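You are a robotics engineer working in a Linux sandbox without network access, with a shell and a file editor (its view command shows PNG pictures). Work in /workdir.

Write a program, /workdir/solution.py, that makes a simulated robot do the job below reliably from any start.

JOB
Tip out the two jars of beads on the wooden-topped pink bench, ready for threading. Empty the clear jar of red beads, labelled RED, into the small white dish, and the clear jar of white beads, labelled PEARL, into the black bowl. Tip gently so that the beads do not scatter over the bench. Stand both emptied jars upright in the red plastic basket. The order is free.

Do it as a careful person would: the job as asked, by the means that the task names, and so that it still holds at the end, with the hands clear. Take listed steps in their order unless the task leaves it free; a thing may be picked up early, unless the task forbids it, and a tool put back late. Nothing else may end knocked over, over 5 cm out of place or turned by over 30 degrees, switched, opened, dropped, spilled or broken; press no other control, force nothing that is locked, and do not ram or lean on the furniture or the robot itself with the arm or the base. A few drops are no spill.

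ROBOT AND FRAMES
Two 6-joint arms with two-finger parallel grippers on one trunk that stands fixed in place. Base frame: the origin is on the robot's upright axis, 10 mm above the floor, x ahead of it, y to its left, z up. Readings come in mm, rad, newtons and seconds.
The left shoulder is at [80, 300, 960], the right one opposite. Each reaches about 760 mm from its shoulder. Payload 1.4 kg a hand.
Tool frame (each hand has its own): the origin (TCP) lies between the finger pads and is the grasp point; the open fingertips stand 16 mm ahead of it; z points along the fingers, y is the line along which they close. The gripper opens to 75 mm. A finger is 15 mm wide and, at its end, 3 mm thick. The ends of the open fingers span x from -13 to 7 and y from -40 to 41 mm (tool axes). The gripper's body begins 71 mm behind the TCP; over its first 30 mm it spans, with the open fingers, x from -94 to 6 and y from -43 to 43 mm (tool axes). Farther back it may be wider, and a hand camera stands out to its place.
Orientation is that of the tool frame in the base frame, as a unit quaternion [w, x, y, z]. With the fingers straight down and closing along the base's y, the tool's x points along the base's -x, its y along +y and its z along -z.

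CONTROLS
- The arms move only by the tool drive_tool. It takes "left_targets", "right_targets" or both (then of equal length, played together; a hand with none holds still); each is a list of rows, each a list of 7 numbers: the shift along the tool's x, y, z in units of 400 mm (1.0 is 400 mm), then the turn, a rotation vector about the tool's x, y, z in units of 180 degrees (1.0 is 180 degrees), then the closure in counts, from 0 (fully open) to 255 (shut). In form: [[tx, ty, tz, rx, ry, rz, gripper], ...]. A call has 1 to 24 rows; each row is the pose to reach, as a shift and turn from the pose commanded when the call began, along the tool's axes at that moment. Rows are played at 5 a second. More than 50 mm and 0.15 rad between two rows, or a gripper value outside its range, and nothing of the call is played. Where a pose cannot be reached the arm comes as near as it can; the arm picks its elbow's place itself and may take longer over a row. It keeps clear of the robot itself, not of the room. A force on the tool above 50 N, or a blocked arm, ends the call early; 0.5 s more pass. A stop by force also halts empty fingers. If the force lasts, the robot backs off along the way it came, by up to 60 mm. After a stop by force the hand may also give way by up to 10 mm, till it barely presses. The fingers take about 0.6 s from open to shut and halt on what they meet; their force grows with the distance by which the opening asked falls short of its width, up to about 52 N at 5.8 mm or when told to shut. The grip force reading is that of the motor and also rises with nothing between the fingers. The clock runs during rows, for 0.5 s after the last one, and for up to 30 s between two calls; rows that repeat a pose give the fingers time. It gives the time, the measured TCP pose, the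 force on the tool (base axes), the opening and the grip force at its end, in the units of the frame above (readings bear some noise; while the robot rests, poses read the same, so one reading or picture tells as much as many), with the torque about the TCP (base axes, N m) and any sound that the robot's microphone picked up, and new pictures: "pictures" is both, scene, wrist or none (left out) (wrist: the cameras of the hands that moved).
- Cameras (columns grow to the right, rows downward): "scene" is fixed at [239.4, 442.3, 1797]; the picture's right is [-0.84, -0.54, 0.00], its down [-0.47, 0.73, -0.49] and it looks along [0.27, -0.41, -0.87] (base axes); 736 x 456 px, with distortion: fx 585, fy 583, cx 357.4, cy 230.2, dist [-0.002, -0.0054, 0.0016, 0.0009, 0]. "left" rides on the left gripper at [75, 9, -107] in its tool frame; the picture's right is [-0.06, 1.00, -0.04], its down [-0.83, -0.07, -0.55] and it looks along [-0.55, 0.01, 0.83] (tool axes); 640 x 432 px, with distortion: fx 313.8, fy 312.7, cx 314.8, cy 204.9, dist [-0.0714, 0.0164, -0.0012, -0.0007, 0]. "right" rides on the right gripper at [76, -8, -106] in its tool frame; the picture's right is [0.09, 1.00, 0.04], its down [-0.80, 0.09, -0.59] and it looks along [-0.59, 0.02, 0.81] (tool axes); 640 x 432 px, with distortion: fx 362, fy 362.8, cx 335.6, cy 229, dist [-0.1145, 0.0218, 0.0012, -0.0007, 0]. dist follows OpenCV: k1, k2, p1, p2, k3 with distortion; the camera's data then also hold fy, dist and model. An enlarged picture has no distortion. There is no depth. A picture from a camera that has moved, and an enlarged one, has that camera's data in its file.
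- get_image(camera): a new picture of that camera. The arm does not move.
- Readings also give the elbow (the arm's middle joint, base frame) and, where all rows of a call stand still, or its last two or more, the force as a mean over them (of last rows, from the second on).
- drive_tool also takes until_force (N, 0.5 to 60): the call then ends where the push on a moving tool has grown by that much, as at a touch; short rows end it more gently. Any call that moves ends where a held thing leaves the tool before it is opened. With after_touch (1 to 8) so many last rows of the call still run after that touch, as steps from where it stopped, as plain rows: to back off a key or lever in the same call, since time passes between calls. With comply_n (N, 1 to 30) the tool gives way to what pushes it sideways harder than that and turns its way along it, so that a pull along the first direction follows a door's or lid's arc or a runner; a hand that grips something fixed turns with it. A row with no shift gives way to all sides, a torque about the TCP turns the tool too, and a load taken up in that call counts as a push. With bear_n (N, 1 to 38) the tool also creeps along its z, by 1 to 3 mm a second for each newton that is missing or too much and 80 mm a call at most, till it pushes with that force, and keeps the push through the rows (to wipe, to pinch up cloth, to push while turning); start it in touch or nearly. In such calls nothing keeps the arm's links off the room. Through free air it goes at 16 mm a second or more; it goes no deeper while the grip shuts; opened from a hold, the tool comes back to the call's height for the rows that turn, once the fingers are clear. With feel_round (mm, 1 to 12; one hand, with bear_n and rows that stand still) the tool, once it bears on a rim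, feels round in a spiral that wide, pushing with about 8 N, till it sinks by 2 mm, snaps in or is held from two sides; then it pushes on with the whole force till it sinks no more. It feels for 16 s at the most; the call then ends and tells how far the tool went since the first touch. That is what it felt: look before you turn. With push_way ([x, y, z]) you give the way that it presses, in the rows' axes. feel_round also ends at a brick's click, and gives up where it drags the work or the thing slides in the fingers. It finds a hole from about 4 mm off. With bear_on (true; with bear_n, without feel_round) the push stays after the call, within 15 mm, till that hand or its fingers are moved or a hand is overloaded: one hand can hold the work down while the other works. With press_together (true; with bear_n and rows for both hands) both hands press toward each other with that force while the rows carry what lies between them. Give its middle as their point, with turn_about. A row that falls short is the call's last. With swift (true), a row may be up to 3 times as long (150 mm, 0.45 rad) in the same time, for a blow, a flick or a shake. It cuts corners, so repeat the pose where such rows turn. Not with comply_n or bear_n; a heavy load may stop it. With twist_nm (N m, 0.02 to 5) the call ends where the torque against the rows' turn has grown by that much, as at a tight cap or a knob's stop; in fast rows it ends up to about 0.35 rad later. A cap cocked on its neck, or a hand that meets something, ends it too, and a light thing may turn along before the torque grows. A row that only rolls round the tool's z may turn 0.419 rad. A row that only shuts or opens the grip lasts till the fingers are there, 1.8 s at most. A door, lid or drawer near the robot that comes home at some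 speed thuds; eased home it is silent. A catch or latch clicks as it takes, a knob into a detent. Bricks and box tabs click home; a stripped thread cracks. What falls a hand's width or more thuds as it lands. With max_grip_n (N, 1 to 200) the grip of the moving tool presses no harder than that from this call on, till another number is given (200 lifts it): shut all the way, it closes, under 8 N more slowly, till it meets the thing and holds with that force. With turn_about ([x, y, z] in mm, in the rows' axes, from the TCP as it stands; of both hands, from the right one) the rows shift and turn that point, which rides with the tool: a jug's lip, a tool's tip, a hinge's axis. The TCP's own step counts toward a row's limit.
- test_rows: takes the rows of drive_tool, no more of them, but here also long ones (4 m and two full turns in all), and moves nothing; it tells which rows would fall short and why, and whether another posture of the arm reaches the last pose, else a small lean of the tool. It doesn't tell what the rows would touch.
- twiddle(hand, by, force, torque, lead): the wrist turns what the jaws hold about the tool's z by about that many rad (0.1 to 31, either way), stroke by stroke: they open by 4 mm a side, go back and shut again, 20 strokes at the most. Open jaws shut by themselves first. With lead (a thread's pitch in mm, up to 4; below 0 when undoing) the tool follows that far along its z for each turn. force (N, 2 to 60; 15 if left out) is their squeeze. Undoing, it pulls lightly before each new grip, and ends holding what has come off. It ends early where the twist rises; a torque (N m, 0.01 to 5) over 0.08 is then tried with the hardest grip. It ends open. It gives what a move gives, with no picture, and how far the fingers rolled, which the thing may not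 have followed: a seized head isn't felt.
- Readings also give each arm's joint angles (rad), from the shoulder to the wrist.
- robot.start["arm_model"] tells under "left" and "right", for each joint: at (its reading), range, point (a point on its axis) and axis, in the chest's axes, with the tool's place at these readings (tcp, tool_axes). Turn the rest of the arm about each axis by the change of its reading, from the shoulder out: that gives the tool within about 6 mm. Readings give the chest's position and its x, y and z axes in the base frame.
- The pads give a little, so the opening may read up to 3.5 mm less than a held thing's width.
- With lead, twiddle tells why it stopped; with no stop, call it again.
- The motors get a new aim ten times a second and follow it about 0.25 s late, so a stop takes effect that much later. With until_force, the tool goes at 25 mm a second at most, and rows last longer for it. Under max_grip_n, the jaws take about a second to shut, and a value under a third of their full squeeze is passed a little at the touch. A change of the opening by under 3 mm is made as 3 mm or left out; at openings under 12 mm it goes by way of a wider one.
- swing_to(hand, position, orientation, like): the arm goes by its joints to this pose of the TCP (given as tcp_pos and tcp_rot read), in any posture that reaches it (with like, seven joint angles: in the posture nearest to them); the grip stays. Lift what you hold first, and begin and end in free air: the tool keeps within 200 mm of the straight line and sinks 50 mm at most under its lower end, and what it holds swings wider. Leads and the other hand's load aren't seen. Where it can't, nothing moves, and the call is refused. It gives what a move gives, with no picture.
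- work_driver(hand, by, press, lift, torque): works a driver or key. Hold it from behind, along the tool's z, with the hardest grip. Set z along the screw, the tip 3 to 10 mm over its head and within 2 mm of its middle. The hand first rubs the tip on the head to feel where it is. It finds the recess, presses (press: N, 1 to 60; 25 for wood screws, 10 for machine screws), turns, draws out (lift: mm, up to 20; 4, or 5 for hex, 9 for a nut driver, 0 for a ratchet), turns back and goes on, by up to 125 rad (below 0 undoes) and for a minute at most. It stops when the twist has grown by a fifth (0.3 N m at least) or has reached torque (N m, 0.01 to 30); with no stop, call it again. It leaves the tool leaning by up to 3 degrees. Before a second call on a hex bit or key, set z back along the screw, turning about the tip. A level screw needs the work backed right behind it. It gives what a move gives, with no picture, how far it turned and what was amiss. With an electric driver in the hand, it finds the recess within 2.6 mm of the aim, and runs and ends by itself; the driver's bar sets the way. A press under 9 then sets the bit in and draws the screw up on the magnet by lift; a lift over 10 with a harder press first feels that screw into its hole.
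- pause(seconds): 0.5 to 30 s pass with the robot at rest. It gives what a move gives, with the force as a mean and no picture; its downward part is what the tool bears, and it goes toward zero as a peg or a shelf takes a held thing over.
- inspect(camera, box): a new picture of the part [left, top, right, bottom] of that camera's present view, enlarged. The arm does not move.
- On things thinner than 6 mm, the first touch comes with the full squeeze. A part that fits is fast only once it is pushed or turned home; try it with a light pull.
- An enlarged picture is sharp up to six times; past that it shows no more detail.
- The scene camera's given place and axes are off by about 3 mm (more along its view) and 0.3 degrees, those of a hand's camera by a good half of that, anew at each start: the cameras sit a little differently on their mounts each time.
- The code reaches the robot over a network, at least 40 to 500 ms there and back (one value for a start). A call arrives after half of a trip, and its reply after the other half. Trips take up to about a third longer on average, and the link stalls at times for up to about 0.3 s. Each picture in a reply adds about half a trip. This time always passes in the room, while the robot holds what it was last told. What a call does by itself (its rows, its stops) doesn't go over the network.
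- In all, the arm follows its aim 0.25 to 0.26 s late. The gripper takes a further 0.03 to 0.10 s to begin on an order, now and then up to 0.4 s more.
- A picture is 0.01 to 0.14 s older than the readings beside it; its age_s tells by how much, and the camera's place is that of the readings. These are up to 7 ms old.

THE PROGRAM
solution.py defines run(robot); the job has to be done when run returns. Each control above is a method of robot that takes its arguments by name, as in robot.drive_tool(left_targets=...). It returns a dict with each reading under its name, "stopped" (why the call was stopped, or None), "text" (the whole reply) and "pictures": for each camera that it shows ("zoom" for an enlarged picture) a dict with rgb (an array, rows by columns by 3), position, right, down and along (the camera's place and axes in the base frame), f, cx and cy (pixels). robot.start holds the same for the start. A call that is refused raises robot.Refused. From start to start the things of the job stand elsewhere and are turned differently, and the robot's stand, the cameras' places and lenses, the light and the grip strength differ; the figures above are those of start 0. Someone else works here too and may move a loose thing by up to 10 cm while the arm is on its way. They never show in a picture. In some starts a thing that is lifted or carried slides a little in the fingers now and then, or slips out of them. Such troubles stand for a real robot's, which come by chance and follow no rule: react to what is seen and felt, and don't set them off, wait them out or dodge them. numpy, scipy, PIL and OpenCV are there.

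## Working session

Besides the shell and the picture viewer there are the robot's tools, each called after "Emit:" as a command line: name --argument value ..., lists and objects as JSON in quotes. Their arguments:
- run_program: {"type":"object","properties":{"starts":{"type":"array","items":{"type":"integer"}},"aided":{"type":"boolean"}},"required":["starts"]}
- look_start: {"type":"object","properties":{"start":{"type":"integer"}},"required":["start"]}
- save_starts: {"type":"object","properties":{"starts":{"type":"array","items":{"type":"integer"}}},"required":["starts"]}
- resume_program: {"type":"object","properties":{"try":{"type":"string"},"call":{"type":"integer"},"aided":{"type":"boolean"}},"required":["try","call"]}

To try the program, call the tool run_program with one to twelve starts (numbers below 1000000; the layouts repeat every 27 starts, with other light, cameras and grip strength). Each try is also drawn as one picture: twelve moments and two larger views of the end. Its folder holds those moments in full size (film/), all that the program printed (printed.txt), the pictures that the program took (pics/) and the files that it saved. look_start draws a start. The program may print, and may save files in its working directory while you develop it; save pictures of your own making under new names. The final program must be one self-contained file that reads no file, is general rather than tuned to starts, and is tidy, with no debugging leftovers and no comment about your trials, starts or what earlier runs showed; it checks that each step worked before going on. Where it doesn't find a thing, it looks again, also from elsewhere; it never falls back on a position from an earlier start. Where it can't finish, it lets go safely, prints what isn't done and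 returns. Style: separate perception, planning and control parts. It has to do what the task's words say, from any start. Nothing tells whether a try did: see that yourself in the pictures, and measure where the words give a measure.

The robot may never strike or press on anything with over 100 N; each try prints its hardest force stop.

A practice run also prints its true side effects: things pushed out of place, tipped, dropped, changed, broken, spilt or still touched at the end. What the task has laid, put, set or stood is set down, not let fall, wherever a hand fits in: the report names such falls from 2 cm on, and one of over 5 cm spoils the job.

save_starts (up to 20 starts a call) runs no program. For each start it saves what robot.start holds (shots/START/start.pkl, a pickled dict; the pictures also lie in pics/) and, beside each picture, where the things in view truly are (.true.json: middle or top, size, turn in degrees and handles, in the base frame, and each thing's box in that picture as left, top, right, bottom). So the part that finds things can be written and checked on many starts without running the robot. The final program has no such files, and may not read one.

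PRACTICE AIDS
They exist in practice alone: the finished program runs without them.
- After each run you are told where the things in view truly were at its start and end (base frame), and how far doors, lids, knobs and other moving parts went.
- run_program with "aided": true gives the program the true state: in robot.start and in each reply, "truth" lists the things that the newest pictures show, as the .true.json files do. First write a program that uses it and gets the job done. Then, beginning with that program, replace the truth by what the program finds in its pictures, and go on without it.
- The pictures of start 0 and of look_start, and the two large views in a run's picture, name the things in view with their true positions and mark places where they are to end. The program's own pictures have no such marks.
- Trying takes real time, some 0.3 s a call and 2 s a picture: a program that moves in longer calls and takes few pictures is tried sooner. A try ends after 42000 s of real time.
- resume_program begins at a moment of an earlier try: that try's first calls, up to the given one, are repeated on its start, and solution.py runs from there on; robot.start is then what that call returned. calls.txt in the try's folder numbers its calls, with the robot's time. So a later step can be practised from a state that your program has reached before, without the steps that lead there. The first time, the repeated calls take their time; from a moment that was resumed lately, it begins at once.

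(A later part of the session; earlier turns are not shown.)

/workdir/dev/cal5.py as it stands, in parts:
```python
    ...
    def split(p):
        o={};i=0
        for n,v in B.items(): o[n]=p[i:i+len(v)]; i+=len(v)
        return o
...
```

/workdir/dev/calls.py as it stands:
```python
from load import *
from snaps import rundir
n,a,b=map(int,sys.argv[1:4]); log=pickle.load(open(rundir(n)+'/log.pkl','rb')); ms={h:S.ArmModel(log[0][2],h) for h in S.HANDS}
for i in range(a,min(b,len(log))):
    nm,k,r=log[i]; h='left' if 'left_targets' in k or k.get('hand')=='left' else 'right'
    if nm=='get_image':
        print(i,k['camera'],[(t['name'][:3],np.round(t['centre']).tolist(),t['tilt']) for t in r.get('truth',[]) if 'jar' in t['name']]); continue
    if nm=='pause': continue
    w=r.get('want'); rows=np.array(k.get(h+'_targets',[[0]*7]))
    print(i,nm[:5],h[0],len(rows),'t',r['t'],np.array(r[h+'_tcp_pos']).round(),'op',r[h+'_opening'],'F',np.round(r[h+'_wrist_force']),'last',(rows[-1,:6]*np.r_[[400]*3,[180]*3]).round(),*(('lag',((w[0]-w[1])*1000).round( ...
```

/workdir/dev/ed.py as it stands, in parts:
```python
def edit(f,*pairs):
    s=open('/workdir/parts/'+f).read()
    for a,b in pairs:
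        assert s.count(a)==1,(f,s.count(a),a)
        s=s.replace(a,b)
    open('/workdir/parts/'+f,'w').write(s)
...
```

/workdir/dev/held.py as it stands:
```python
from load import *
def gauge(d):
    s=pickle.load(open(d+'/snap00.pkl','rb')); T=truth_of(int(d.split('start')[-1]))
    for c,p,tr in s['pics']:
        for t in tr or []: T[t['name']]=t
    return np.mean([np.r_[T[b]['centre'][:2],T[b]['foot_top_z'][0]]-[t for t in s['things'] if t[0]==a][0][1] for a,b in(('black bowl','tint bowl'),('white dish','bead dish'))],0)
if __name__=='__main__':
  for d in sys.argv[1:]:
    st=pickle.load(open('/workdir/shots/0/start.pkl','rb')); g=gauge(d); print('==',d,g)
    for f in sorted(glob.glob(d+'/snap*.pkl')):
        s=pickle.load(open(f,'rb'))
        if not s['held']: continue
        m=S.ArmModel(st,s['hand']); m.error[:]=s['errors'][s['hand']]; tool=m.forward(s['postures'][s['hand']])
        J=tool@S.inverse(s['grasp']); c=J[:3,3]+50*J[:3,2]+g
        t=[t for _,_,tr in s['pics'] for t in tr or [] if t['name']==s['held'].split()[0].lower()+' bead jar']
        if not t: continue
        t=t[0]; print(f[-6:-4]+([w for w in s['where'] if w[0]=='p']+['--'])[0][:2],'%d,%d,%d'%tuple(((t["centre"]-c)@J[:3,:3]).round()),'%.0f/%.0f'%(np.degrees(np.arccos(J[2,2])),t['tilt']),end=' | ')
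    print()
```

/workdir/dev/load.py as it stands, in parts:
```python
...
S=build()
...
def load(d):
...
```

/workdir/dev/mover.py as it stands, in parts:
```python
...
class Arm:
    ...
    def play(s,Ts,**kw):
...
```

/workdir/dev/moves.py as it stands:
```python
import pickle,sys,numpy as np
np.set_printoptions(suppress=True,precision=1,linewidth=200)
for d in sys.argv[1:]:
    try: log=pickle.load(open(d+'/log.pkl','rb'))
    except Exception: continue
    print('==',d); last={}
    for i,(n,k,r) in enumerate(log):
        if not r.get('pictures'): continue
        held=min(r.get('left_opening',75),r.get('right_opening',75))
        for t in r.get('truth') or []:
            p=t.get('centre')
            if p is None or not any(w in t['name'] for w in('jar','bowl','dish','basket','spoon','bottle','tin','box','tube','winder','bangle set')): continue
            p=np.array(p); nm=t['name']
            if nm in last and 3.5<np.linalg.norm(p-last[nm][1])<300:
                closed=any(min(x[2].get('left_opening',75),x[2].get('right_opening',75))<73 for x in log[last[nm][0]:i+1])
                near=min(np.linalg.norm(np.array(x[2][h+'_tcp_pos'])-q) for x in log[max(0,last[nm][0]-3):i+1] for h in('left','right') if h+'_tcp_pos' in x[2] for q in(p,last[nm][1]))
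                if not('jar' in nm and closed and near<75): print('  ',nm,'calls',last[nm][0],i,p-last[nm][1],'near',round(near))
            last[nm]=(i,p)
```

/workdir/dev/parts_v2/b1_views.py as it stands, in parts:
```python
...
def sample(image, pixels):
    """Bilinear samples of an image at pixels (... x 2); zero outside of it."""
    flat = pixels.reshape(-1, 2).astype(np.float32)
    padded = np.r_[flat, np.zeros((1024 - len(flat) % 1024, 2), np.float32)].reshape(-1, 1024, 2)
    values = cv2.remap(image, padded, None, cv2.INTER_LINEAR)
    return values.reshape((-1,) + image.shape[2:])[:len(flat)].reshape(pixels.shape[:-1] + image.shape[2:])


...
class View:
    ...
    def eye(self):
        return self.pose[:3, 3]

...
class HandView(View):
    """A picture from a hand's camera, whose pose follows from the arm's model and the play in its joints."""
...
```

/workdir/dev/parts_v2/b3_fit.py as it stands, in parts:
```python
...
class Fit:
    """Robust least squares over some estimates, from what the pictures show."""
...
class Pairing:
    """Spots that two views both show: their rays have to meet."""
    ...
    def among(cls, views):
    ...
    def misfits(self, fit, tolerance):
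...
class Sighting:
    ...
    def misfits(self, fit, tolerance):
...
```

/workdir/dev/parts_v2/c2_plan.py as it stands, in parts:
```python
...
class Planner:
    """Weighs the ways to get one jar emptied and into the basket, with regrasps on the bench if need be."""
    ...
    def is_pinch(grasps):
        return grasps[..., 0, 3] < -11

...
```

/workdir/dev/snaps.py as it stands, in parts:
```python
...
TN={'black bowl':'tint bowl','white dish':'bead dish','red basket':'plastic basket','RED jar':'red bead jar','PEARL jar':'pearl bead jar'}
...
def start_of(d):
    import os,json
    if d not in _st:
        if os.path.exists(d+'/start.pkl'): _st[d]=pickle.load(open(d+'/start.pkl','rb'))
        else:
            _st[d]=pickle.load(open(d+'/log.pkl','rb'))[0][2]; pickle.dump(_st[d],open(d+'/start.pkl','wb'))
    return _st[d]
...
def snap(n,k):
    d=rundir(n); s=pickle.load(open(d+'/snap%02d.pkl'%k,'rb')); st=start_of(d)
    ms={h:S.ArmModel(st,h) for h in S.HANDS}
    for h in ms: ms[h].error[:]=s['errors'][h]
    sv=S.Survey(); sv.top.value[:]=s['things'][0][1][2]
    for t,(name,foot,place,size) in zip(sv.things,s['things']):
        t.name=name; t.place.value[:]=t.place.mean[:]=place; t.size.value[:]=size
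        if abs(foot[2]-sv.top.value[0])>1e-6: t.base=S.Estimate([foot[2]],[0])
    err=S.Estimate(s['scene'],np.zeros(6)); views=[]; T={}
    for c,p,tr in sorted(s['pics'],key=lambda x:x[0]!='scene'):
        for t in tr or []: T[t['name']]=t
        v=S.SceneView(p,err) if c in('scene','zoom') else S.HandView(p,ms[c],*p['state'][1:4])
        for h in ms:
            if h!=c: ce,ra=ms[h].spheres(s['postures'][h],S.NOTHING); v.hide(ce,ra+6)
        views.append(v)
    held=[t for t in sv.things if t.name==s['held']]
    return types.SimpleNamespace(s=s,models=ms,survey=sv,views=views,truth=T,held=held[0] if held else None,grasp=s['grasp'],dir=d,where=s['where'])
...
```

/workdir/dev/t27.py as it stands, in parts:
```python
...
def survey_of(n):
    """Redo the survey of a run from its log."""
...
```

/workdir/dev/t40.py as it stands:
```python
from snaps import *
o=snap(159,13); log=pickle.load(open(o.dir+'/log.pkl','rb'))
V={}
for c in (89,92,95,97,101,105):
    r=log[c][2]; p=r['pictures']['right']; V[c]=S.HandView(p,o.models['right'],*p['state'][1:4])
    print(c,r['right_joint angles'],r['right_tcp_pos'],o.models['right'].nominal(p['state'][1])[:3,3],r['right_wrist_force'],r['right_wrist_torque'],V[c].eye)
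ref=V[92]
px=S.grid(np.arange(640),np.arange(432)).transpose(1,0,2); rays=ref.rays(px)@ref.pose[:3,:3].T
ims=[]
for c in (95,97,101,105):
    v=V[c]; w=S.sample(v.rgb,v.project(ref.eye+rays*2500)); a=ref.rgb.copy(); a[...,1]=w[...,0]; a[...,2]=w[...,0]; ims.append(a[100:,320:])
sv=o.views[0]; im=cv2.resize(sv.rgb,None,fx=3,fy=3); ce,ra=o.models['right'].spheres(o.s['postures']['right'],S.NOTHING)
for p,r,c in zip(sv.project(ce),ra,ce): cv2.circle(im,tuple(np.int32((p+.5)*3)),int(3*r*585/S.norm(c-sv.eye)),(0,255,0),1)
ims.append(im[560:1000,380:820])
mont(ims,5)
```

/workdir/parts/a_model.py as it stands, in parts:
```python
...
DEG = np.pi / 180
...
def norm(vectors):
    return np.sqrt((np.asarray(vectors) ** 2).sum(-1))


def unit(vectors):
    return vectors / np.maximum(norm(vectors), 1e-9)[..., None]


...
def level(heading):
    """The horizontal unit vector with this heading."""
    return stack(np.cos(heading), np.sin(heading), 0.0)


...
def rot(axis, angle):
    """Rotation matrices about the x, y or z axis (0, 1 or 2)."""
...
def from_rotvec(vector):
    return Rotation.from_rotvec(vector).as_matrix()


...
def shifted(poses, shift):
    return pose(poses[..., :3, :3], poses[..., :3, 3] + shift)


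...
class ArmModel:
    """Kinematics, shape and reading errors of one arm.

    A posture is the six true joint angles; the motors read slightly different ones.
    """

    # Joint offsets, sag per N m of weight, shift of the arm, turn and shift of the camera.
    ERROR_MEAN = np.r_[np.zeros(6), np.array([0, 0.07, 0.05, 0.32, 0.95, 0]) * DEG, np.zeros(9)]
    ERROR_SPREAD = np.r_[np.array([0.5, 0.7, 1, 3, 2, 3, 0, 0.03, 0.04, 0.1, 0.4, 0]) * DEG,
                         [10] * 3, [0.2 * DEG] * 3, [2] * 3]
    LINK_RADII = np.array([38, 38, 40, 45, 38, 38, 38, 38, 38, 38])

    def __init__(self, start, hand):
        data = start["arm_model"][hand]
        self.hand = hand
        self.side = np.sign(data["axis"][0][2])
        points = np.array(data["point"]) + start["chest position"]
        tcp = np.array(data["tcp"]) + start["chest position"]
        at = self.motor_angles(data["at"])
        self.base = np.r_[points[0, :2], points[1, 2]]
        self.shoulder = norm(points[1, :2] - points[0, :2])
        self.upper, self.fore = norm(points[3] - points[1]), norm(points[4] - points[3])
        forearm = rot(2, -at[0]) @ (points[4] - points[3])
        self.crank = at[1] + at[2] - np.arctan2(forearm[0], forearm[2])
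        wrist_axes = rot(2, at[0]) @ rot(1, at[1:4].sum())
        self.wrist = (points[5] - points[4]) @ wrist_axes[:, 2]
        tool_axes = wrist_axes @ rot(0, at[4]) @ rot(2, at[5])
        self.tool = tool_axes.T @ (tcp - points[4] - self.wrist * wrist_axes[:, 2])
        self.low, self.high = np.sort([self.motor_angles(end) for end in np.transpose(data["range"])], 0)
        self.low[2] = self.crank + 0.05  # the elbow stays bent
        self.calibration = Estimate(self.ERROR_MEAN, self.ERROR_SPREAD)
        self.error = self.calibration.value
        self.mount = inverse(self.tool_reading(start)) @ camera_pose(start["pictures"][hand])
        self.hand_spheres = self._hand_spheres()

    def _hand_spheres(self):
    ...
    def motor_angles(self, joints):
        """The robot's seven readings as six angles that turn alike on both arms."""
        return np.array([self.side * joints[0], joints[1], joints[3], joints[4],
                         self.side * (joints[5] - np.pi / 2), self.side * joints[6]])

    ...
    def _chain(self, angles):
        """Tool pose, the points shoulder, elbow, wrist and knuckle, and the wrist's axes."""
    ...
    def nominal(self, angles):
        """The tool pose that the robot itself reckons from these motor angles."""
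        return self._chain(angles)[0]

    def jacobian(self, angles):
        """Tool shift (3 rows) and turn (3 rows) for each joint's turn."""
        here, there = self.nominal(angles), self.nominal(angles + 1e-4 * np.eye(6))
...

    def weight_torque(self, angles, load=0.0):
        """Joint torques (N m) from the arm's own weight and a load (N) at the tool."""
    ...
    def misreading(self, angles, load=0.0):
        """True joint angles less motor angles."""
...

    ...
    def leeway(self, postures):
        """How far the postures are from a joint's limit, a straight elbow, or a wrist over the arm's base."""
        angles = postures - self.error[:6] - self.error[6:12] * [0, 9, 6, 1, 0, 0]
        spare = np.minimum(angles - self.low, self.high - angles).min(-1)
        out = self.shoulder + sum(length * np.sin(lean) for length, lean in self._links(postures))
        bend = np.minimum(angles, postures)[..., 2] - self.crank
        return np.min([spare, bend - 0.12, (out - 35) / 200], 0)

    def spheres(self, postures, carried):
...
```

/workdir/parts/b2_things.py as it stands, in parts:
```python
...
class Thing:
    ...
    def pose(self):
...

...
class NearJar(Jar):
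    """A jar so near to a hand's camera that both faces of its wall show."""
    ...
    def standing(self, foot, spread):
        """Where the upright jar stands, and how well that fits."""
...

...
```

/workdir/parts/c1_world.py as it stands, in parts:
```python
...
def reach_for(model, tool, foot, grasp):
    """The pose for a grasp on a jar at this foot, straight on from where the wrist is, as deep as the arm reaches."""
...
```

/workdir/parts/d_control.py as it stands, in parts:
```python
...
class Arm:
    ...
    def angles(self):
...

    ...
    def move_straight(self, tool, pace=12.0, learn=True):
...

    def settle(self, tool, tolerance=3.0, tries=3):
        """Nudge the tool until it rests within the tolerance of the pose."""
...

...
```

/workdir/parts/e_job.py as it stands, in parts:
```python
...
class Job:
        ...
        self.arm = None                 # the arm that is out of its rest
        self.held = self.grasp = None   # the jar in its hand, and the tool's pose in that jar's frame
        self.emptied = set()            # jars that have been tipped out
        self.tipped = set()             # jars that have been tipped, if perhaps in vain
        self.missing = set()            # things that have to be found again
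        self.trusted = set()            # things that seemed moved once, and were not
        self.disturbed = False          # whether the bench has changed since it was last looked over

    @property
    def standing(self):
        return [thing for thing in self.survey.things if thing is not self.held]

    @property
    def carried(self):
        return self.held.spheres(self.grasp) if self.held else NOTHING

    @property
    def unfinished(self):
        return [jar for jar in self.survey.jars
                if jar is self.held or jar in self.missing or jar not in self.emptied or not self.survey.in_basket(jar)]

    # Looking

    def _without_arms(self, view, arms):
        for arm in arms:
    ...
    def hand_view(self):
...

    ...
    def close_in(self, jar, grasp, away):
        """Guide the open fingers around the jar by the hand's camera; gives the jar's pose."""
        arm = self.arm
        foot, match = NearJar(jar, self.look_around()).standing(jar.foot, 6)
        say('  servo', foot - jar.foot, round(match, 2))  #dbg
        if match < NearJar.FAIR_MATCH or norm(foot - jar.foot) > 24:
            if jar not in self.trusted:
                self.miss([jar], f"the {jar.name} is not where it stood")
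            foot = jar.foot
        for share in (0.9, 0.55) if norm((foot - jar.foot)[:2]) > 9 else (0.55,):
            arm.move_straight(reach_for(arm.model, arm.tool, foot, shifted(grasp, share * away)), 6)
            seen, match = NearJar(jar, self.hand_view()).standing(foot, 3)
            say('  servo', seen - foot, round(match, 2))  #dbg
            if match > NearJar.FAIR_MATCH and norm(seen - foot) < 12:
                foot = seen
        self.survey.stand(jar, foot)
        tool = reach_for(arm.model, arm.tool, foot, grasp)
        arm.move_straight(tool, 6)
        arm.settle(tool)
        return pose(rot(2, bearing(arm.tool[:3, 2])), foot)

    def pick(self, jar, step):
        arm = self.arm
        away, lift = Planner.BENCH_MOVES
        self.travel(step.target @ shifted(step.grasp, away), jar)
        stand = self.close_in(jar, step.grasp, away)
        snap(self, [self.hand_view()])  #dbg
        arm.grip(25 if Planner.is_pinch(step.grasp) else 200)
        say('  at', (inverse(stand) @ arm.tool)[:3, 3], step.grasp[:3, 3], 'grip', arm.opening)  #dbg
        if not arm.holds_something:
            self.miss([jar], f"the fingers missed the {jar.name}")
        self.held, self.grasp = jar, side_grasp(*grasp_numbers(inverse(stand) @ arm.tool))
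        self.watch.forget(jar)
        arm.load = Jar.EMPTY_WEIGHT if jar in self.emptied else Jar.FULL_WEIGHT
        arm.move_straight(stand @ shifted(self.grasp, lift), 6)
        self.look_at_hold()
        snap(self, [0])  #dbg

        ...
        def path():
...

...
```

View /workdir/dev/v.png

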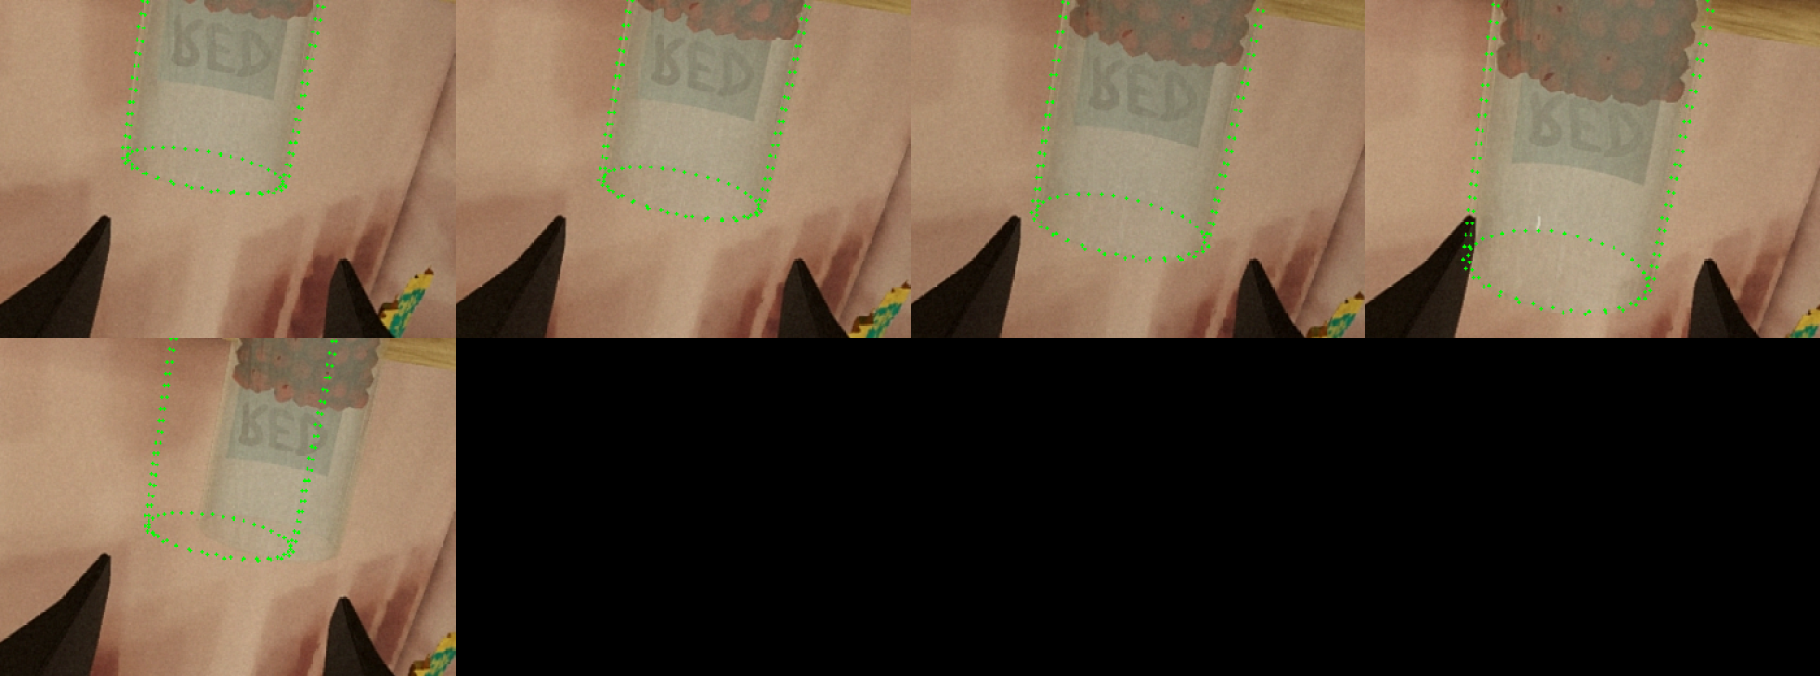

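```bash
cd /workdir && sed -i "s/    print(c,r\['right_joint/    r=log[c-1][2]; print(c,r['right_joint/" dev/t40.py && python3 dev/t40.py
```

```text
89 [0.347, 0.567, 0.0, 1.306, -0.201, 1.545, 0.058] [666.8, -72.4, 1099.5] [ 667.01  -73.   1098.94] [-7.7, -2.2, -2.3] [-0.02, 0.1, -0.09] [ 552.28 -119.95 1006.68]
92 [0.236, 0.934, 0.0, 1.072, -0.305, 0.972, -0.133] [707.6, -53.8, 997.0] [706.95 -52.76 996.85] [-6.0, -0.3, -0.8] [0.03, 0.05, -0.09] [ 629.28 -151.26  903.2 ]
95 [0.248, 0.974, 0.0, 1.023, -0.305, 1.031, -0.126] [718.2, -50.8, 992.3] [717.55 -50.01 991.71] [-9.2, -3.6, -0.3] [0.04, -0.08, 0.06] [ 636.67 -148.08  897.4 ]
97 [0.262, 1.075, 0.0, 0.855, -0.234, 1.051, -0.126] [732.1, -39.0, 985.0] [731.85 -39.07 984.59] [-15.7, -5.6, -1.2] [0.02, -0.16, 0.06] [ 649.84 -136.24  890.27]
101 [0.279, 1.312, 0.0, 0.412, -0.033, 1.091, -0.103] [754.2, -24.7, 979.6] [754.35 -25.2  979.09] [-6.9, -2.9, -0.7] [0.03, -0.09, -0.01] [ 668.97 -117.32  883.24]
105 [0.232, 0.949, 0.0, 1.087, -0.335, 1.035, -0.113] [715.4, -62.9, 984.5] [715.26 -62.13 985.51] [7.7, 2.2, -1.3] [0.01, 0.09, -0.05] [ 629.27 -154.87  891.39]
```

View /workdir/dev/v.png

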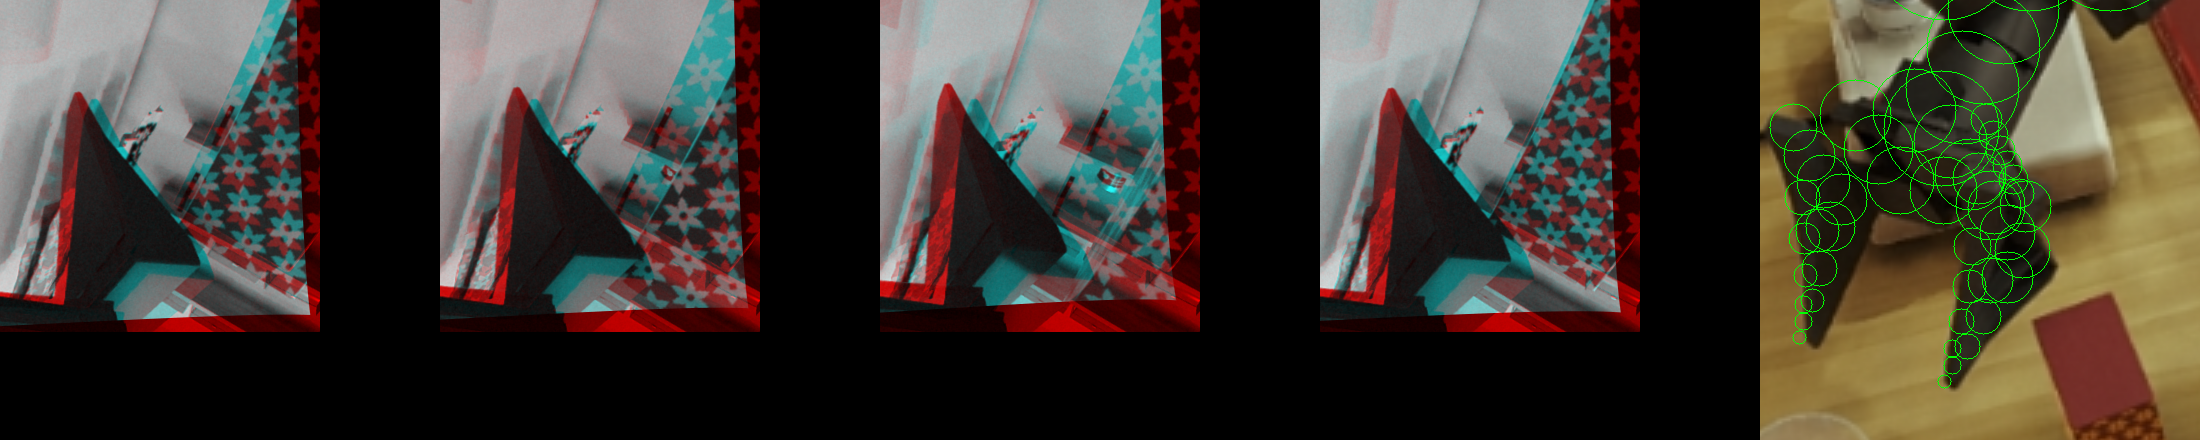

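```bash
cd /workdir && cat parts/b3_fit.py dev/t27.py
```

```text
# --------------------------------------------------------- perception: fitting

class Fit:
    """Robust least squares over some estimates, from what the pictures show."""

    def __init__(self, estimates):
        self.estimates = list(dict.fromkeys(estimates))
        ends = np.cumsum([len(estimate.value) for estimate in self.estimates])
        self.columns = {e: np.arange(end - len(e.value), end) for e, end in zip(self.estimates, ends)}
        self.count = ends[-1]
        self.view_slopes = {}

    def slope(self, function, estimates):
        """The change of the function's value with each fitted number, in units of its spread."""
        here = function()
        slope = np.zeros(here.shape + (self.count,))
        for estimate in estimates:
            for k, column in enumerate(self.columns.get(estimate, ())):
                estimate.value[k] += 1e-3 * estimate.spread[k]
                slope[..., column] = 1e3 * (function() - here)
                estimate.value[k] -= 1e-3 * estimate.spread[k]
        return slope

    def through_view(self, view, rays, by_ray, by_eye):
        """Slopes of misfits, given their change with the view's rays and with its eye."""
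        by_pose = np.concatenate([by_ray[:, :, None] * rays[:, None], by_eye[:, :, None]], 2)
        return by_pose.reshape(-1, 12) @ self.view_slopes[view]

    def run(self, evidence, tolerances):
        """One step for each tolerance (px), beyond which a misfit counts less and less."""
        views = {view for item in evidence for view in item.views}
        for tolerance in tolerances:
            self.view_slopes = {view: self.slope(view.locate, view.estimates)[:3].reshape(12, -1) for view in views}
            matrix = np.eye(self.count)
            pull = np.concatenate([(e.mean - e.value) / np.maximum(e.spread, 1e-9) for e in self.estimates])
            for item in evidence:
                misfits, slopes, weights = item.misfits(self, tolerance)
                weights = weights / (tolerance ** 2 + misfits ** 2) / (1 + (misfits / 4 / tolerance) ** 2)
                matrix += slopes.T * weights @ slopes
                pull -= slopes.T * weights @ misfits
            step = np.linalg.solve(matrix, pull)
            for estimate, columns in self.columns.items():
                estimate.value += estimate.spread * step[columns]
            for view in views:
                view.pose = view.locate()


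class Pairing:
    """Spots that two views both show: their rays have to meet."""

    def __init__(self, views, rays):
        self.views, self.rays = views, rays

    @classmethod
    def among(cls, views):
        sift, spots, pairings = cv2.SIFT_create(1500, contrastThreshold=0.015, enable_precise_upscale=True), {}, []
        for view in views:
            points, traits = sift.detectAndCompute(cv2.cvtColor(view.rgb, cv2.COLOR_RGB2GRAY), np.uint8(view.clear))
            if len(points) > 10:
                spots[view] = view.rays(cv2.KeyPoint_convert(points)), np.sqrt(traits / traits.sum(1, keepdims=True))
        for first, second in combinations(spots, 2):
            unlike = 1.0001 - spots[first][1] @ spots[second][1].T
            match = unlike.argmin(1)
            best, next_best = np.partition(unlike, 1, axis=1)[:, :2].T
            sure = (best < 0.56 * next_best) & (unlike.argmin(0)[match] == np.arange(len(match)))
            if sure.any():
                pairings.append(cls((first, second), (spots[first][0][sure], spots[second][0][match[sure]])))
        return pairings

    def misfits(self, fit, tolerance):
        first, second = self.views
        a, b = (rays @ view.pose[:3, :3].T for view, rays in zip(self.views, self.rays))
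        span = norm(second.eye - first.eye)
        line = (second.eye - first.eye) / span
        by_a, by_b, normals = np.cross(b, line), np.cross(line, a), np.cross(a, b)
        skew = normals @ line
        by_line = (normals - skew[:, None] * line) / span
        slopes = (fit.through_view(first, self.rays[0], by_a, -by_line)
                  + fit.through_view(second, self.rays[1], by_b, by_line))
        scale = min(first.focus[0], second.focus[0]) / np.hypot(norm(by_a), norm(by_b))
        return skew * scale, slopes * scale[:, None], min(1, (40 / len(a)) ** 0.5)


class Sighting:
    """A thing in a view: its outline has to lie on edges of the picture."""

    def __init__(self, view, thing):
        self.view, self.views, self.thing = view, [view], thing

    def _outline(self):
        frame = self.thing.pose
        points, directions = self.thing.outline((self.view.eye - frame[:3, 3]) @ frame[:3, :3])
        return np.array([apply(frame, points), directions @ frame[:3, :3].T])

    def _edges(self, reach):
        """For each point of the outline the likeliest edge within the reach (px), its offset and its clarity."""
        view = self.view
        points, directions = self._outline()
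        pixels = view.project(points)
        along = unit(view.project(points + directions) - pixels)
        across = along[:, ::-1] * [1, -1]
        offsets = np.arange(-reach - 1, reach + 1.1, 0.25)
        strips = pixels[:, None] + across[:, None] * offsets[:, None]
        profiles = 1 + np.mean([sample(view.smooth, strips + shift * along[:, None]) for shift in (-1.5, 0, 1.5)], 0)
        strengths = norm((profiles[:, 8:] - profiles[:, :-8]) / profiles.mean(1, keepdims=True) @ TO_TINT * CONTRAST)
        strengths = ndimage.gaussian_filter1d(strengths, 1.5, axis=1)
        strengths, offsets = strengths[:, 1:-1] * (np.diff(np.sign(np.diff(strengths))) < 0), offsets[5:-5]
        best = (np.sqrt(strengths) * np.exp(-(offsets / reach) ** 2)).argmax(1)
        clarity = ramp(strengths[np.arange(len(best)), best], 0.03, 0.12)
        shown = sample(view.clear, pixels) > 0.99
        return pixels + across * offsets[best, None], offsets[best], clarity * shown, shown

    def misfits(self, fit, tolerance):
        view = self.view
        points, directions = self._outline()
        pixels, _, clarity, _ = self._edges(1.5 + 2.5 * tolerance)
        rays = view.rays(pixels)
        normals = view.focus[0] * unit(np.cross(points - view.eye, directions))
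        by_eye = normals / norm(points - view.eye)[:, None]
        slopes = fit.through_view(view, rays, normals, by_eye)
        slopes -= fit.slope(lambda: (self._outline()[0] * by_eye).sum(1), self.thing.estimates)
        return (rays @ view.pose[:3, :3].T * normals).sum(1), slopes, 0.3 * clarity
from snaps import *
import os
def survey_of(n):
    """Redo the survey of a run from its log."""
    d=rundir(n); f='/workdir/dev/sv_%d.pkl'%n
    if not os.path.exists(f):
        log=pickle.load(open(d+'/log.pkl','rb')); T={}; P=[]
        m=re.search(r'STEP (\d+)',open(d+'/dbg.txt').read()) if os.path.exists(d+'/dbg.txt') else None
        for nm,k,r in log[:int(m.group(1)) if m else None]:
            for t in r.get('truth',[]): T.setdefault(t['name'],t)
            if nm!='start': P+=[(c,p) for c,p in r.get('pictures',{}).items() if c!='zoom']
        pickle.dump((log[0][2],T,P),open(f,'wb'))
    st,T,P=pickle.load(open(f,'rb')); ms={h:S.ArmModel(st,h) for h in S.HANDS}; sv=S.Survey(); err=S.Estimate(np.zeros(6),[.3*S.DEG]*3+[3,3,5])
    v=S.SceneView([p for c,p in P if c=='scene'][0],err)
    for m in ms.values(): c,r=m.spheres(S.REST,S.NOTHING); v.hide(c,r+6)
    sv.glance(v)
    sv.views+=[S.HandView(p,ms[c],*p['state'][1:4]) for c,p in P if c!='scene' and 'state' in p and abs(p['state'][1]-S.REST).max()>.15]
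    sv.measure(); return types.SimpleNamespace(survey=sv,models=ms,truth={**truth_of(n),**T},err=err)
if __name__=='__main__':
    S.say=lambda *a:0; A=[]
    for n in map(int,sys.argv[1:]):
        o=survey_of(n); E=np.array([np.r_[o.truth[TN[t.name]]['centre'][:2],o.truth[TN[t.name]]['foot_top_z'][0]]-t.foot for t in o.survey.things])
        A.append([t.size.value for t in o.survey.things]); print(n,E.mean(0).round(1),S.norm(E-E[:2].mean(0)).round(1),flush=True)
    print(np.mean(A,0),np.std(A,0))
```

```bash
cd /workdir && cat > dev/t41.py <<'E'
from t27 import *
S.say=lambda *a:0
D=S.DEG
wide=len(sys.argv)>1 and sys.argv[1]=='w'
if wide:
    S.ArmModel.ERROR_MEAN=np.r_[S.ArmModel.ERROR_MEAN,0]; S.ArmModel.ERROR_SPREAD=np.r_[S.ArmModel.ERROR_SPREAD,2*D]; S.ArmModel.ERROR_SPREAD[:3]=2*D
    def forward(self,q):
        tool,pts,_=self._chain(q); R=S.from_rotvec(S.unit(pts[1]-pts[0])*self.error[21])
        return S.shifted(S.pose(R,pts[0]-R@pts[0])@tool,self.error[12:15])
    S.ArmModel.forward=forward
S.Bench=lambda *a:None
for n in map(int,sys.argv[2:]):
    o=survey_of(n); vs=o.survey.views; ev=S.Pairing.among(vs)
    fit=S.Fit([e for v in vs for e in v.estimates]); fit.view_slopes={v:np.zeros((12,fit.count)) for v in vs}
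    for h,m in o.models.items():
        mine=[v for v in vs if getattr(v,'model',None) is m]
        if not mine: continue
        r=np.abs(np.concatenate([e.misfits(fit,1)[0] for e in ev if any(v in mine for v in e.views)]))
        print(n,h[0],(m.error[:6]/D).round(1),(m.error[7:11]/D).round(2),m.error[12:15].round(),(m.error[21:]/D).round(1),'in %.2f'%(r<.7).mean(),'play %.2f'%np.sqrt(np.mean([(v.play.value/v.play.spread)**2 for v in mine])),'lean',np.round(sorted(v.angles[1] for v in mine),1)[[0,-1]],flush=True)
E
python3 dev/t41.py n 159 161 & python3 dev/t41.py w 159 161 157 154 150 140 > /tmp/a.txt &  python3 dev/t41.py w 110 114 115 117 120 129 > /tmp/b.txt; wait; cat /tmp/a.txt /tmp/b.txt; nproc; free -g
```

```text
159 l [ 0.3  0.2 -0.3  0.9  1.2 -1.7] [0.08 0.05 0.28 0.13] [-3.  2.  5.] [] in 0.53 play 0.69 lean [-0.9  0.2]
159 r [-0.   0.4  0.2  4.4  1.  -0. ] [0.07 0.08 0.29 1.1 ] [8. 3. 5.] [] in 0.49 play 0.91 lean [-0.8  0.1]
161 l [-0.   0.1 -0.9  0.8 -1.2  0.7] [0.08 0.06 0.28 0.82] [-1. -6.  6.] [] in 0.41 play 0.49 lean [-0.8  0.3]
161 r [-0.3  0.1  0.3  2.4 -1.5 -1.3] [0.06 0.07 0.33 0.29] [14. -2.  7.] [] in 0.31 play 0.80 lean [-0.8  0.2]
159 l [ 0.4  0.3 -0.5  0.9  1.1 -1.7] [0.07 0.06 0.28 0.11] [-3.  1.  4.] [0.1] in 0.53 play 0.69 lean [-0.9  0.2]
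159 r [ 0.3  0.4  0.3  4.3  1.1 -0.1] [0.07 0.08 0.3  1.09] [8. 2. 5.] [-0.2] in 0.49 play 0.82 lean [-0.8  0.1]
161 l [-0.3  0.2 -1.2  0.9 -1.3  0.7] [0.08 0.06 0.27 0.85] [-1. -5.  5.] [0.2] in 0.41 play 0.49 lean [-0.8  0.3]
161 r [-0.5  0.1  0.3  2.4 -1.5 -1.3] [0.06 0.07 0.33 0.32] [13. -2.  7.] [0.1] in 0.31 play 0.79 lean [-0.8  0.2]
157 l [ 0.4 -0.3  0.4  1.9  1.8 -2.3] [0.08 0.07 0.29 0.42] [2. 4. 5.] [0.] in 0.47 play 0.63 lean [-0.8  0.2]
154 l [-0.8  0.3 -1.   2.4 -2.  -1.5] [0.07 0.06 0.28 0.55] [-7.  4.  2.] [0.2] in 0.31 play 0.77 lean [-0.8  0.2]
154 r [ 0.4 -0.1 -0.2 -2.5  0.3  2. ] [0.06 0.09 0.34 0.48] [-21.   3.   5.] [-0.] in 0.37 play 0.71 lean [-0.7  0.4]
150 l [0.1 0.3 0.5 0.6 0.3 3.2] [0.07 0.07 0.28 0.73] [ 3. -5.  1.] [0.] in 0.42 play 0.73 lean [-0.8  0.1]
140 r [ 0.5 -0.1 -0.4 -2.3  2.2 -2. ] [0.09 0.04 0.27 1.22] [-11.   1.   1.] [0.2] in 0.33 play 0.60 lean [-0.8  0.1]
110 l [-0.1  0.  -0.2 -3.8  0.7  2. ] [ 0.08  0.06  0.31 -0.15] [-13.  -5.   6.] [0.2] in 0.41 play 0.72 lean [-0.8  0.2]
110 r [ 0.1 -0.7  0.9 -1.7 -0.  -0.5] [0.09 0.05 0.27 0.66] [-3. -4.  5.] [-0.3] in 0.36 play 0.64 lean [-0.9  0.5]
114 l [-0.1  0.1  0.4  0.8 -1.2  1.9] [0.06 0.04 0.27 0.13] [-2. -0.  6.] [-0.] in 0.37 play 0.68 lean [-0.9  0.2]
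114 r [ 0.4  0.2 -0.8  3.   1.3 -2.7] [0.1  0.06 0.28 0.37] [ 3. 10.  2.] [-0.2] in 0.37 play 0.63 lean [-0.8  0.2]
115 l [-0.2  0.  -0.6  0.6  0.1  3.1] [0.06 0.06 0.31 0.44] [ 3. -5.  2.] [0.2] in 0.42 play 0.54 lean [-0.7  0.2]
115 r [ 0.7 -0.4 -0.3 -1.9  2.2  2.3] [0.08 0.08 0.26 0.18] [-6. -2.  5.] [-0.2] in 0.39 play 0.73 lean [-0.7  0.5]
117 l [0.2 0.1 0.1 2.7 0.2 0.8] [0.11 0.05 0.3  0.68] [ 8. -1.  4.] [-0.1] in 0.37 play 0.61 lean [-0.8  0.1]
117 r [-0.3  0.1  0.4  1.9 -1.2  1.5] [0.05 0.06 0.32 0.69] [ 8. -2.  2.] [0.] in 0.36 play 0.64 lean [-0.7  0.4]
120 l [ 0.3  0.  -0.3  0.6  0.1 -0.1] [0.05 0.06 0.32 0.62] [ 3. -2.  4.] [0.1] in 0.38 play 0.65 lean [-0.8  0.2]
120 r [ 0.7  0.8 -1.3 -2.4  0.6  0.9] [0.1  0.06 0.28 0.82] [-11.  -4.   6.] [0.1] in 0.46 play 0.86 lean [-0.7  0.5]
129 l [-0.2 -0.2  0.9  0.2 -0.   2.9] [0.06 0.05 0.31 0.8 ] [-0. -5.  5.] [0.5] in 0.39 play 0.56 lean [-0.6  0.1]
129 r [0.6 0.2 0.2 1.  0.3 7.4] [0.06 0.04 0.26 0.65] [ 1. -6.  4.] [-0.2] in 0.36 play 0.56 lean [-0.8  0.5]
2
               total        used        free      shared  buff/cache   available
Mem:               3           0           2           0           0           3
Swap:              0           0           0
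```

```bash
cd /workdir && cat > dev/t42.py <<'E'
from snaps import *
# collect the hand's true-minus-believed position during close-ins
import os
f='/workdir/dev/closeins.pkl'; A=pickle.load(open(f,'rb')) if os.path.exists(f) else {}
for d in sys.argv[1:]:
    n=int(d.split('start')[-1]); log=pickle.load(open(d+'/log.pkl','rb')); g=gauge(d); o=snap(n,0)
    steps=[(int(l.split()[2]),l.split()[3],l.split()[5],l) for l in open(d+'/dbg.txt') if 'STEP' in l]
    for (a,nm,act,l),(b,*_) in zip(steps,steps[1:]):
        if act!='pick': continue
        jar=[t for t in o.survey.things if t.name.startswith(nm)][0]; out=[]
        for c in range(a,b):
            k,kw,r=log[c]
            if k=='drive_tool' and 'max_grip_n' in kw: break
            if k!='get_image' or kw['camera']=='scene': continue
            (cam,p),=r['pictures'].items(); v=S.HandView(p,o.models[cam],*p['state'][1:4])
            tr=[t for t in r['truth'] if t['name']==TN[jar.name]]
            if not tr: continue
            true=np.r_[tr[0]['centre'][:2],tr[0]['foot_top_z'][0]]-g
            if S.norm(v.tool[:3,3]-true-[0,0,85])>100: continue
            f_,m=S.NearJar(jar,v).standing(true if not out else true+e,8); e=f_-true
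            out.append(dict(e=-e,m=m,q=p['state'][2],err=o.models[cam].error.copy(),g=g,hand=cam,jar=true,tilt=tr[0]['tilt']))
        if len(out)>1: A[n,a]=out
pickle.dump(A,open(f,'wb'))
for k,out in A.items():
    if out[-1]['q'][2]>1.1: continue
    R=S.rot(2,out[-1]['q'][0]); c=(out[0]['err'][12:15]+out[0]['g'])@R
    print(k[0],out[0]['hand'][0],'c',c.round().astype(int),'g',(out[0]['g']@R).round().astype(int),'q5 %.1f'%out[-1]['q'][4],' '.join('%.2f:%d,%d,%d'%(x['q'][2]-.23,*(x['e']@R).round()) for x in out))
E
python3 dev/t42.py runs/013* runs/011*
```

```text
140 r c [-8 -6  1] g [-1  2 -1] q5 -0.3 1.11:1,-1,5 0.95:0,-1,6 0.67:2,0,8
150 l c [-2 -6  6] g [ 2 -1  6] q5 -0.0 1.18:0,1,2 1.03:0,0,3 0.78:0,2,3
154 l c [ 7 -2  3] g [14 -7  0] q5 0.3 0.92:2,-2,4 0.72:1,-2,5 0.31:-2,2,2
154 l c [ 7 -1  3] g [14 -4  0] q5 -0.2 1.21:2,-1,3 1.07:2,-1,3 0.84:2,-1,4
154 l c [7 0 3] g [15 -3  0] q5 1.0 0.59:1,2,4 0.52:0,0,4 0.39:0,-1,4
157 l c [12 -4  3] g [ 9 -6 -2] q5 -0.0 0.99:0,2,8 0.77:0,2,9 0.41:-2,2,8
159 r c [16 -3  3] g [ 8 -3 -3] q5 0.5 1.09:4,3,7 0.97:4,4,7 0.77:0,10,6
159 r c [16 -1  3] g [ 8 -2 -3] q5 -0.5 0.84:-4,8,5 0.79:-6,10,5 0.62:-9,15,3 0.18:-19,25,-1
159 l c [4 3 2] g [ 8  3 -3] q5 0.3 0.95:-2,1,10 0.73:-1,1,11 0.30:-2,0,7
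161 l c [ 2 -3  3] g [ 2  3 -3] q5 0.0 0.95:0,-3,6 0.73:0,-3,7 0.31:1,-3,7
161 l c [ 2 -3  3] g [ 2  3 -3] q5 0.3 1.15:0,-2,5 0.99:0,-2,5 0.72:-1,-1,5
110 l c [-14  -1   7] g [-1  4  1] q5 0.5 1.05:2,-1,7 0.95:3,-1,9 0.71:1,0,7
110 l c [-14  -1   7] g [-1  4  1] q5 0.2 0.93:-1,1,8 0.72:0,1,8 0.30:7,5,-2
110 l c [-14   1   7] g [0 5 1] q5 0.7 0.85:-1,1,5 0.72:-1,0,6 0.48:4,2,1
114 l c [ 7 -2  6] g [ 9 -1 -1] q5 -0.7 0.74:1,-1,4 0.59:1,0,5 0.29:0,0,5
115 l c [3 1 0] g [-1  4 -2] q5 -0.0 1.01:-1,-1,2 0.79:-1,0,4 0.46:-1,-1,4
115 r c [-3  7  3] g [ 2  4 -2] q5 0.4 0.95:0,1,-1 0.77:0,-2,-1 0.51:-2,0,-3
117 l c [11  1  6] g [3 1 2] q5 0.0 0.91:3,1,9 0.74:2,1,9 0.31:-6,1,5
117 l c [10  2  6] g [3 1 2] q5 -0.0 1.21:3,1,6 1.08:0,1,6 0.83:-1,1,7
120 l c [2 0 4] g [-1  1  1] q5 0.6 1.04:0,0,1 0.95:-1,0,1 0.80:0,-1,1
120 l c [2 0 4] g [-1  1  1] q5 -0.0 1.06:1,-3,2 0.87:1,-2,2 0.56:1,-1,3
129 r c [ 3 -6  5] g [ 5 -1  1] q5 -0.2 0.86:-1,-1,3 0.67:-1,-2,3 0.22:-3,-2,3
129 l c [5 1 6] g [3 4 1] q5 -0.9 0.77:2,-3,0 0.72:-1,-1,0 0.60:0,-1,1
129 l c [ 5 -2  6] g [5 2 1] q5 0.3 0.90:0,1,4 0.67:0,1,4 0.18:-2,0,2
129 r c [ 3 -6  5] g [ 5 -1  1] q5 -0.5 0.93:0,-1,1 0.75:0,-1,2 0.43:-2,-2,1
```

```bash
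cd /workdir && cat > dev/t43.py <<'E'
from snaps import *
from scipy.optimize import least_squares
A=[]
for d in sorted(glob.glob('runs/01[13]_*')):
    n=int(d.split('start')[-1]); g=gauge(d); o=snap(n,0); st=start_of(o.dir)
    for h,m in o.models.items():
        if abs(m.error[:6]).max()==0: continue
        q=m.motor_angles(st[h+'_joint angles']); e=m.forward(q+m.misreading(q))[:3,3]-m.nominal(q)[:3,3]
        A.append((m,g)); print(n,h[0],st[h+'_tcp_pos'],'c',(m.error[12:15]+g).round(),'g',g.round(),'true err at start',(e+g).round(1))
def res(q): return np.array([m.forward(q+m.misreading(q))[:3,3]-m.nominal(q)[:3,3]+g for m,g in A])
r=least_squares(lambda q:(res(q)-res(q).mean(0)).ravel(),np.array([0,.3,1.85,1,0,0.])); print(r.x,A[0][0].nominal(r.x),res(r.x).mean(0),res(r.x).std(0))
E
python3 dev/t43.py
```

```text
110 l [302.4, 300.4, 890.8] c [-14.  -0.   7.] g [-1.  5.  1.] true err at start [ 1.5 -0.3  2.2]
110 r [305.5, -302.5, 884.5] c [-4.  0.  5.] g [-1.  5.  1.] true err at start [-2.1 -0.6  1.6]
114 l [397.7, 296.3, 887.5] c [ 5. -5.  6.] g [ 7. -5. -1.] true err at start [-2.2 -0.8  1.3]
114 r [398.9, -297.3, 886.1] c [10.  5.  2.] g [ 7. -5. -1.] true err at start [-1.6  0.1  0.4]
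115 l [397.5, 299.3, 886.0] c [ 3.  0. -0.] g [-1.  4. -2.] true err at start [ 1.2  1.4 -1.7]
115 r [397.5, -297.4, 885.6] c [-7.  3.  3.] g [-1.  4. -2.] true err at start [-0.8  1.6 -0.2]
117 l [398.1, 301.9, 885.2] c [11. -1.  6.] g [3. 0. 2.] true err at start [-3.3  0.   2.4]
117 r [397.2, -299.6, 884.6] c [11. -2.  4.] g [3. 0. 2.] true err at start [-0.9  1.4  0.6]
120 l [397.0, 299.6, 884.6] c [ 2. -0.  4.] g [-1.  1.  1.] true err at start [-0.9  0.8  1.9]
120 r [393.6, -298.9, 884.7] c [-15.  -2.   7.] g [-1.  1.  1.] true err at start [-1.7  0.3 -0.4]
129 l [397.7, 298.8, 886.4] c [ 4. -3.  6.] g [5. 1. 1.] true err at start [-2.4 -0.2  0.3]
129 r [398.3, -297.2, 884.6] c [ 5. -5.  5.] g [5. 1. 1.] true err at start [-1.9  1.9  0.8]
140 r [393.8, -300.8, 884.4] c [-9.  5.  1.] g [ 2.  2. -1.] true err at start [ 1.2 -0.4 -3.5]
150 l [298.7, 242.7, 885.7] c [ 5. -4.  6.] g [2. 1. 6.] true err at start [-3.2 -0.2  1.6]
154 l [306.8, 300.2, 884.8] c [ 7. -1.  3.] g [14. -6.  0.] true err at start [-0.2  1.1  4.5]
154 r [305.1, -299.8, 884.0] c [-7. -3.  5.] g [14. -6.  0.] true err at start [ 1.7 -0.7  1.8]
157 l [398.1, 298.0, 885.1] c [12.  4.  3.] g [11.  1. -2.] true err at start [-0.1 -1.  -0.3]
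159 l [397.4, 300.9, 885.0] c [5. 2. 2.] g [ 8.  0. -3.] true err at start [ 0.6 -1.  -1.4]
159 r [399.7, -298.8, 884.6] c [16.  3.  3.] g [ 8.  0. -3.] true err at start [-7.1  0.1 -0.7]
161 l [306.3, 297.7, 885.2] c [ 1. -3.  3.] g [ 2.  2. -3.] true err at start [1.4 0.8 3.5]
161 r [307.2, -302.7, 884.4] c [16.  0.  4.] g [ 2.  2. -3.] true err at start [2.2 2.3 2.9]
[0.01 0.45 0.98 1.68 0.24 0.03] [[  -1.      0.02    0.03  393.18]
 [   0.02    0.97   -0.24  266.14]
 [  -0.04   -0.23   -0.97 1053.9 ]
 [   0.      0.      0.      1.  ]] [1.62 0.34 0.38] [1.58 0.95 1.1 ]
```

```bash
cd /workdir && cp -r parts dev/parts_v3 && cat dev/ed.py && grep -n "12:15" parts/*.py dev/snaps.py dev/held.py dev/calls.py dev/moves.py | cut -c1-90
```

```text
def edit(f,*pairs):
    s=open('/workdir/parts/'+f).read()
    for a,b in pairs:
        assert s.count(a)==1,(f,s.count(a),a)
        s=s.replace(a,b)
    open('/workdir/parts/'+f,'w').write(s)
def between(f,a,b,new):
    s=open('/workdir/parts/'+f).read(); i=s.index(a); j=s.index(b,i) if b else len(s)
    open('/workdir/parts/'+f,'w').write(s[:i]+new+s[j:])
parts/a_model.py:217:        return self.base + self.error[12:15]
parts/a_model.py:224:        return shifted(self.nominal(postures), self.error[12:15])
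parts/a_model.py:258:        return centres + self.error[12:15], np.r_[riding[:, 3], self.
parts/a_model.py:262:        shoulder, elbow = (point[..., None, :] + self.error[12:15] fo
```

```bash
cd /workdir && cat > /tmp/e.py <<'E'
import sys; sys.path.insert(0,'/workdir/dev')
from ed import *
edit('a_model.py',
("[10] * 3, [0.2 * DEG] * 3, [2] * 3]","[3] * 3, [0.2 * DEG] * 3, [2] * 3]"),
("""        self.error = self.calibration.value
""","""        self.error = self.calibration.value
        levers = self.jacobian(at)[:3]
        self.error_to_shift = np.c_[-levers, -levers * self.weight_torque(at), np.eye(3)]
"""),
("""    @property
    def origin(self):
        return self.base + self.error[12:15]
""",'''    @property
    def shift(self):
        """How far the whole arm seems moved, given that the tool's place reads about right at the start."""
        return self.error_to_shift @ self.error[:15]

    @property
    def origin(self):
        return self.base + self.shift
'''),
("shifted(self.nominal(postures), self.error[12:15])","shifted(self.nominal(postures), self.shift)"),
("centres + self.error[12:15]","centres + self.shift"),
("point[..., None, :] + self.error[12:15]","point[..., None, :] + self.shift"),
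("""        return np.min([spare, bend - 0.12, (out - 35) / 200], 0)
""","""        false_reach = np.maximum(level(postures[..., 0]) @ self.shift, 0)  # which the elbow has to make good
        least_bend = np.sqrt(0.12 ** 2 + 8 * false_reach / (self.upper + self.fore))
        return np.min([spare, bend - least_bend, (out - 35) / 200], 0)
"""))
edit('e_job.py',
("""        for share in (0.9, 0.55) if norm((foot - jar.foot)[:2]) > 9 else (0.55,):
""","""        shares = [0.9] * int(norm((foot - jar.foot)[:2]) > 9) + [0.55] + [0.25] * int(Planner.is_pinch(grasp)) + [0]
        for share in shares:
"""),
("""        tool = reach_for(arm.model, arm.tool, foot, grasp)
        arm.move_straight(tool, 6)
        arm.settle(tool)
""","""        arm.settle(reach_for(arm.model, arm.tool, foot, grasp))
"""),
("snap(self, [self.hand_view()])  #dbg\n        arm.grip","snap(self, [self.hand_view()])  #dbg\n        arm.grip"))
edit('b3_fit.py',
("the likeliest edge within the reach (px), its offset and its clarity.","the likeliest edge within the reach (px), and its clarity."),
("""        shown = sample(view.clear, pixels) > 0.99
        return pixels + across * offsets[best, None], offsets[best], clarity * shown, shown
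""","""        return pixels + across * offsets[best, None], clarity * (sample(view.clear, pixels) > 0.99)
"""),
("pixels, _, clarity, _ = self._edges","pixels, clarity = self._edges"))
E
python3 /tmp/e.py
cat >> dev/load.py <<'E'
def set_error(m,e,d):
    m.error[:]=e
    if int(d.split('runs/')[1][:3])<=13: m.error[12:15]=0; m.error[12:15]=e[12:15]-m.shift
E
sed -i "s/for h in ms: ms\[h\].error\[:\]=s\['errors'\]\[h\]/for h in ms: set_error(ms[h],s['errors'][h],d)/" dev/snaps.py
sed -i "s/m.error\[:\]=s\['errors'\]\[s\['hand'\]\]/set_error(m,s['errors'][s['hand']],d)/" dev/held.py
(python3 dev/t27.py 159 154 157 110 > /tmp/a.txt &  python3 dev/t27.py 140 150 114 129 > /tmp/b.txt; wait; head -4 /tmp/a.txt /tmp/b.txt)
```

```text
==> /tmp/a.txt <==
159 [-0.5 -1.1 -2.3] [0.5 0.5 1.6 2.3 2.5]
154 [3.8 1.  2. ] [0.2 0.2 2.7 1.9 2.1]
157 [ 4.  -1.1 -1.4] [0.2 0.2 0.7 0.5 1.8]
110 [1.  1.1 1.1] [0.3 0.3 0.6 0.5 0.9]

==> /tmp/b.txt <==
140 [ 2.1 -1.  -3.5] [0.8 0.8 3.1 0.6 0.8]
150 [-1.9  0.7  2.3] [0.8 0.8 1.1 0.7 0.6]
114 [-0.1 -2.   0. ] [0.8 0.8 1.3 1.4 1.4]
129 [-0.2  0.7 -0. ] [0.6 0.6 1.3 0.9 1.1]
```

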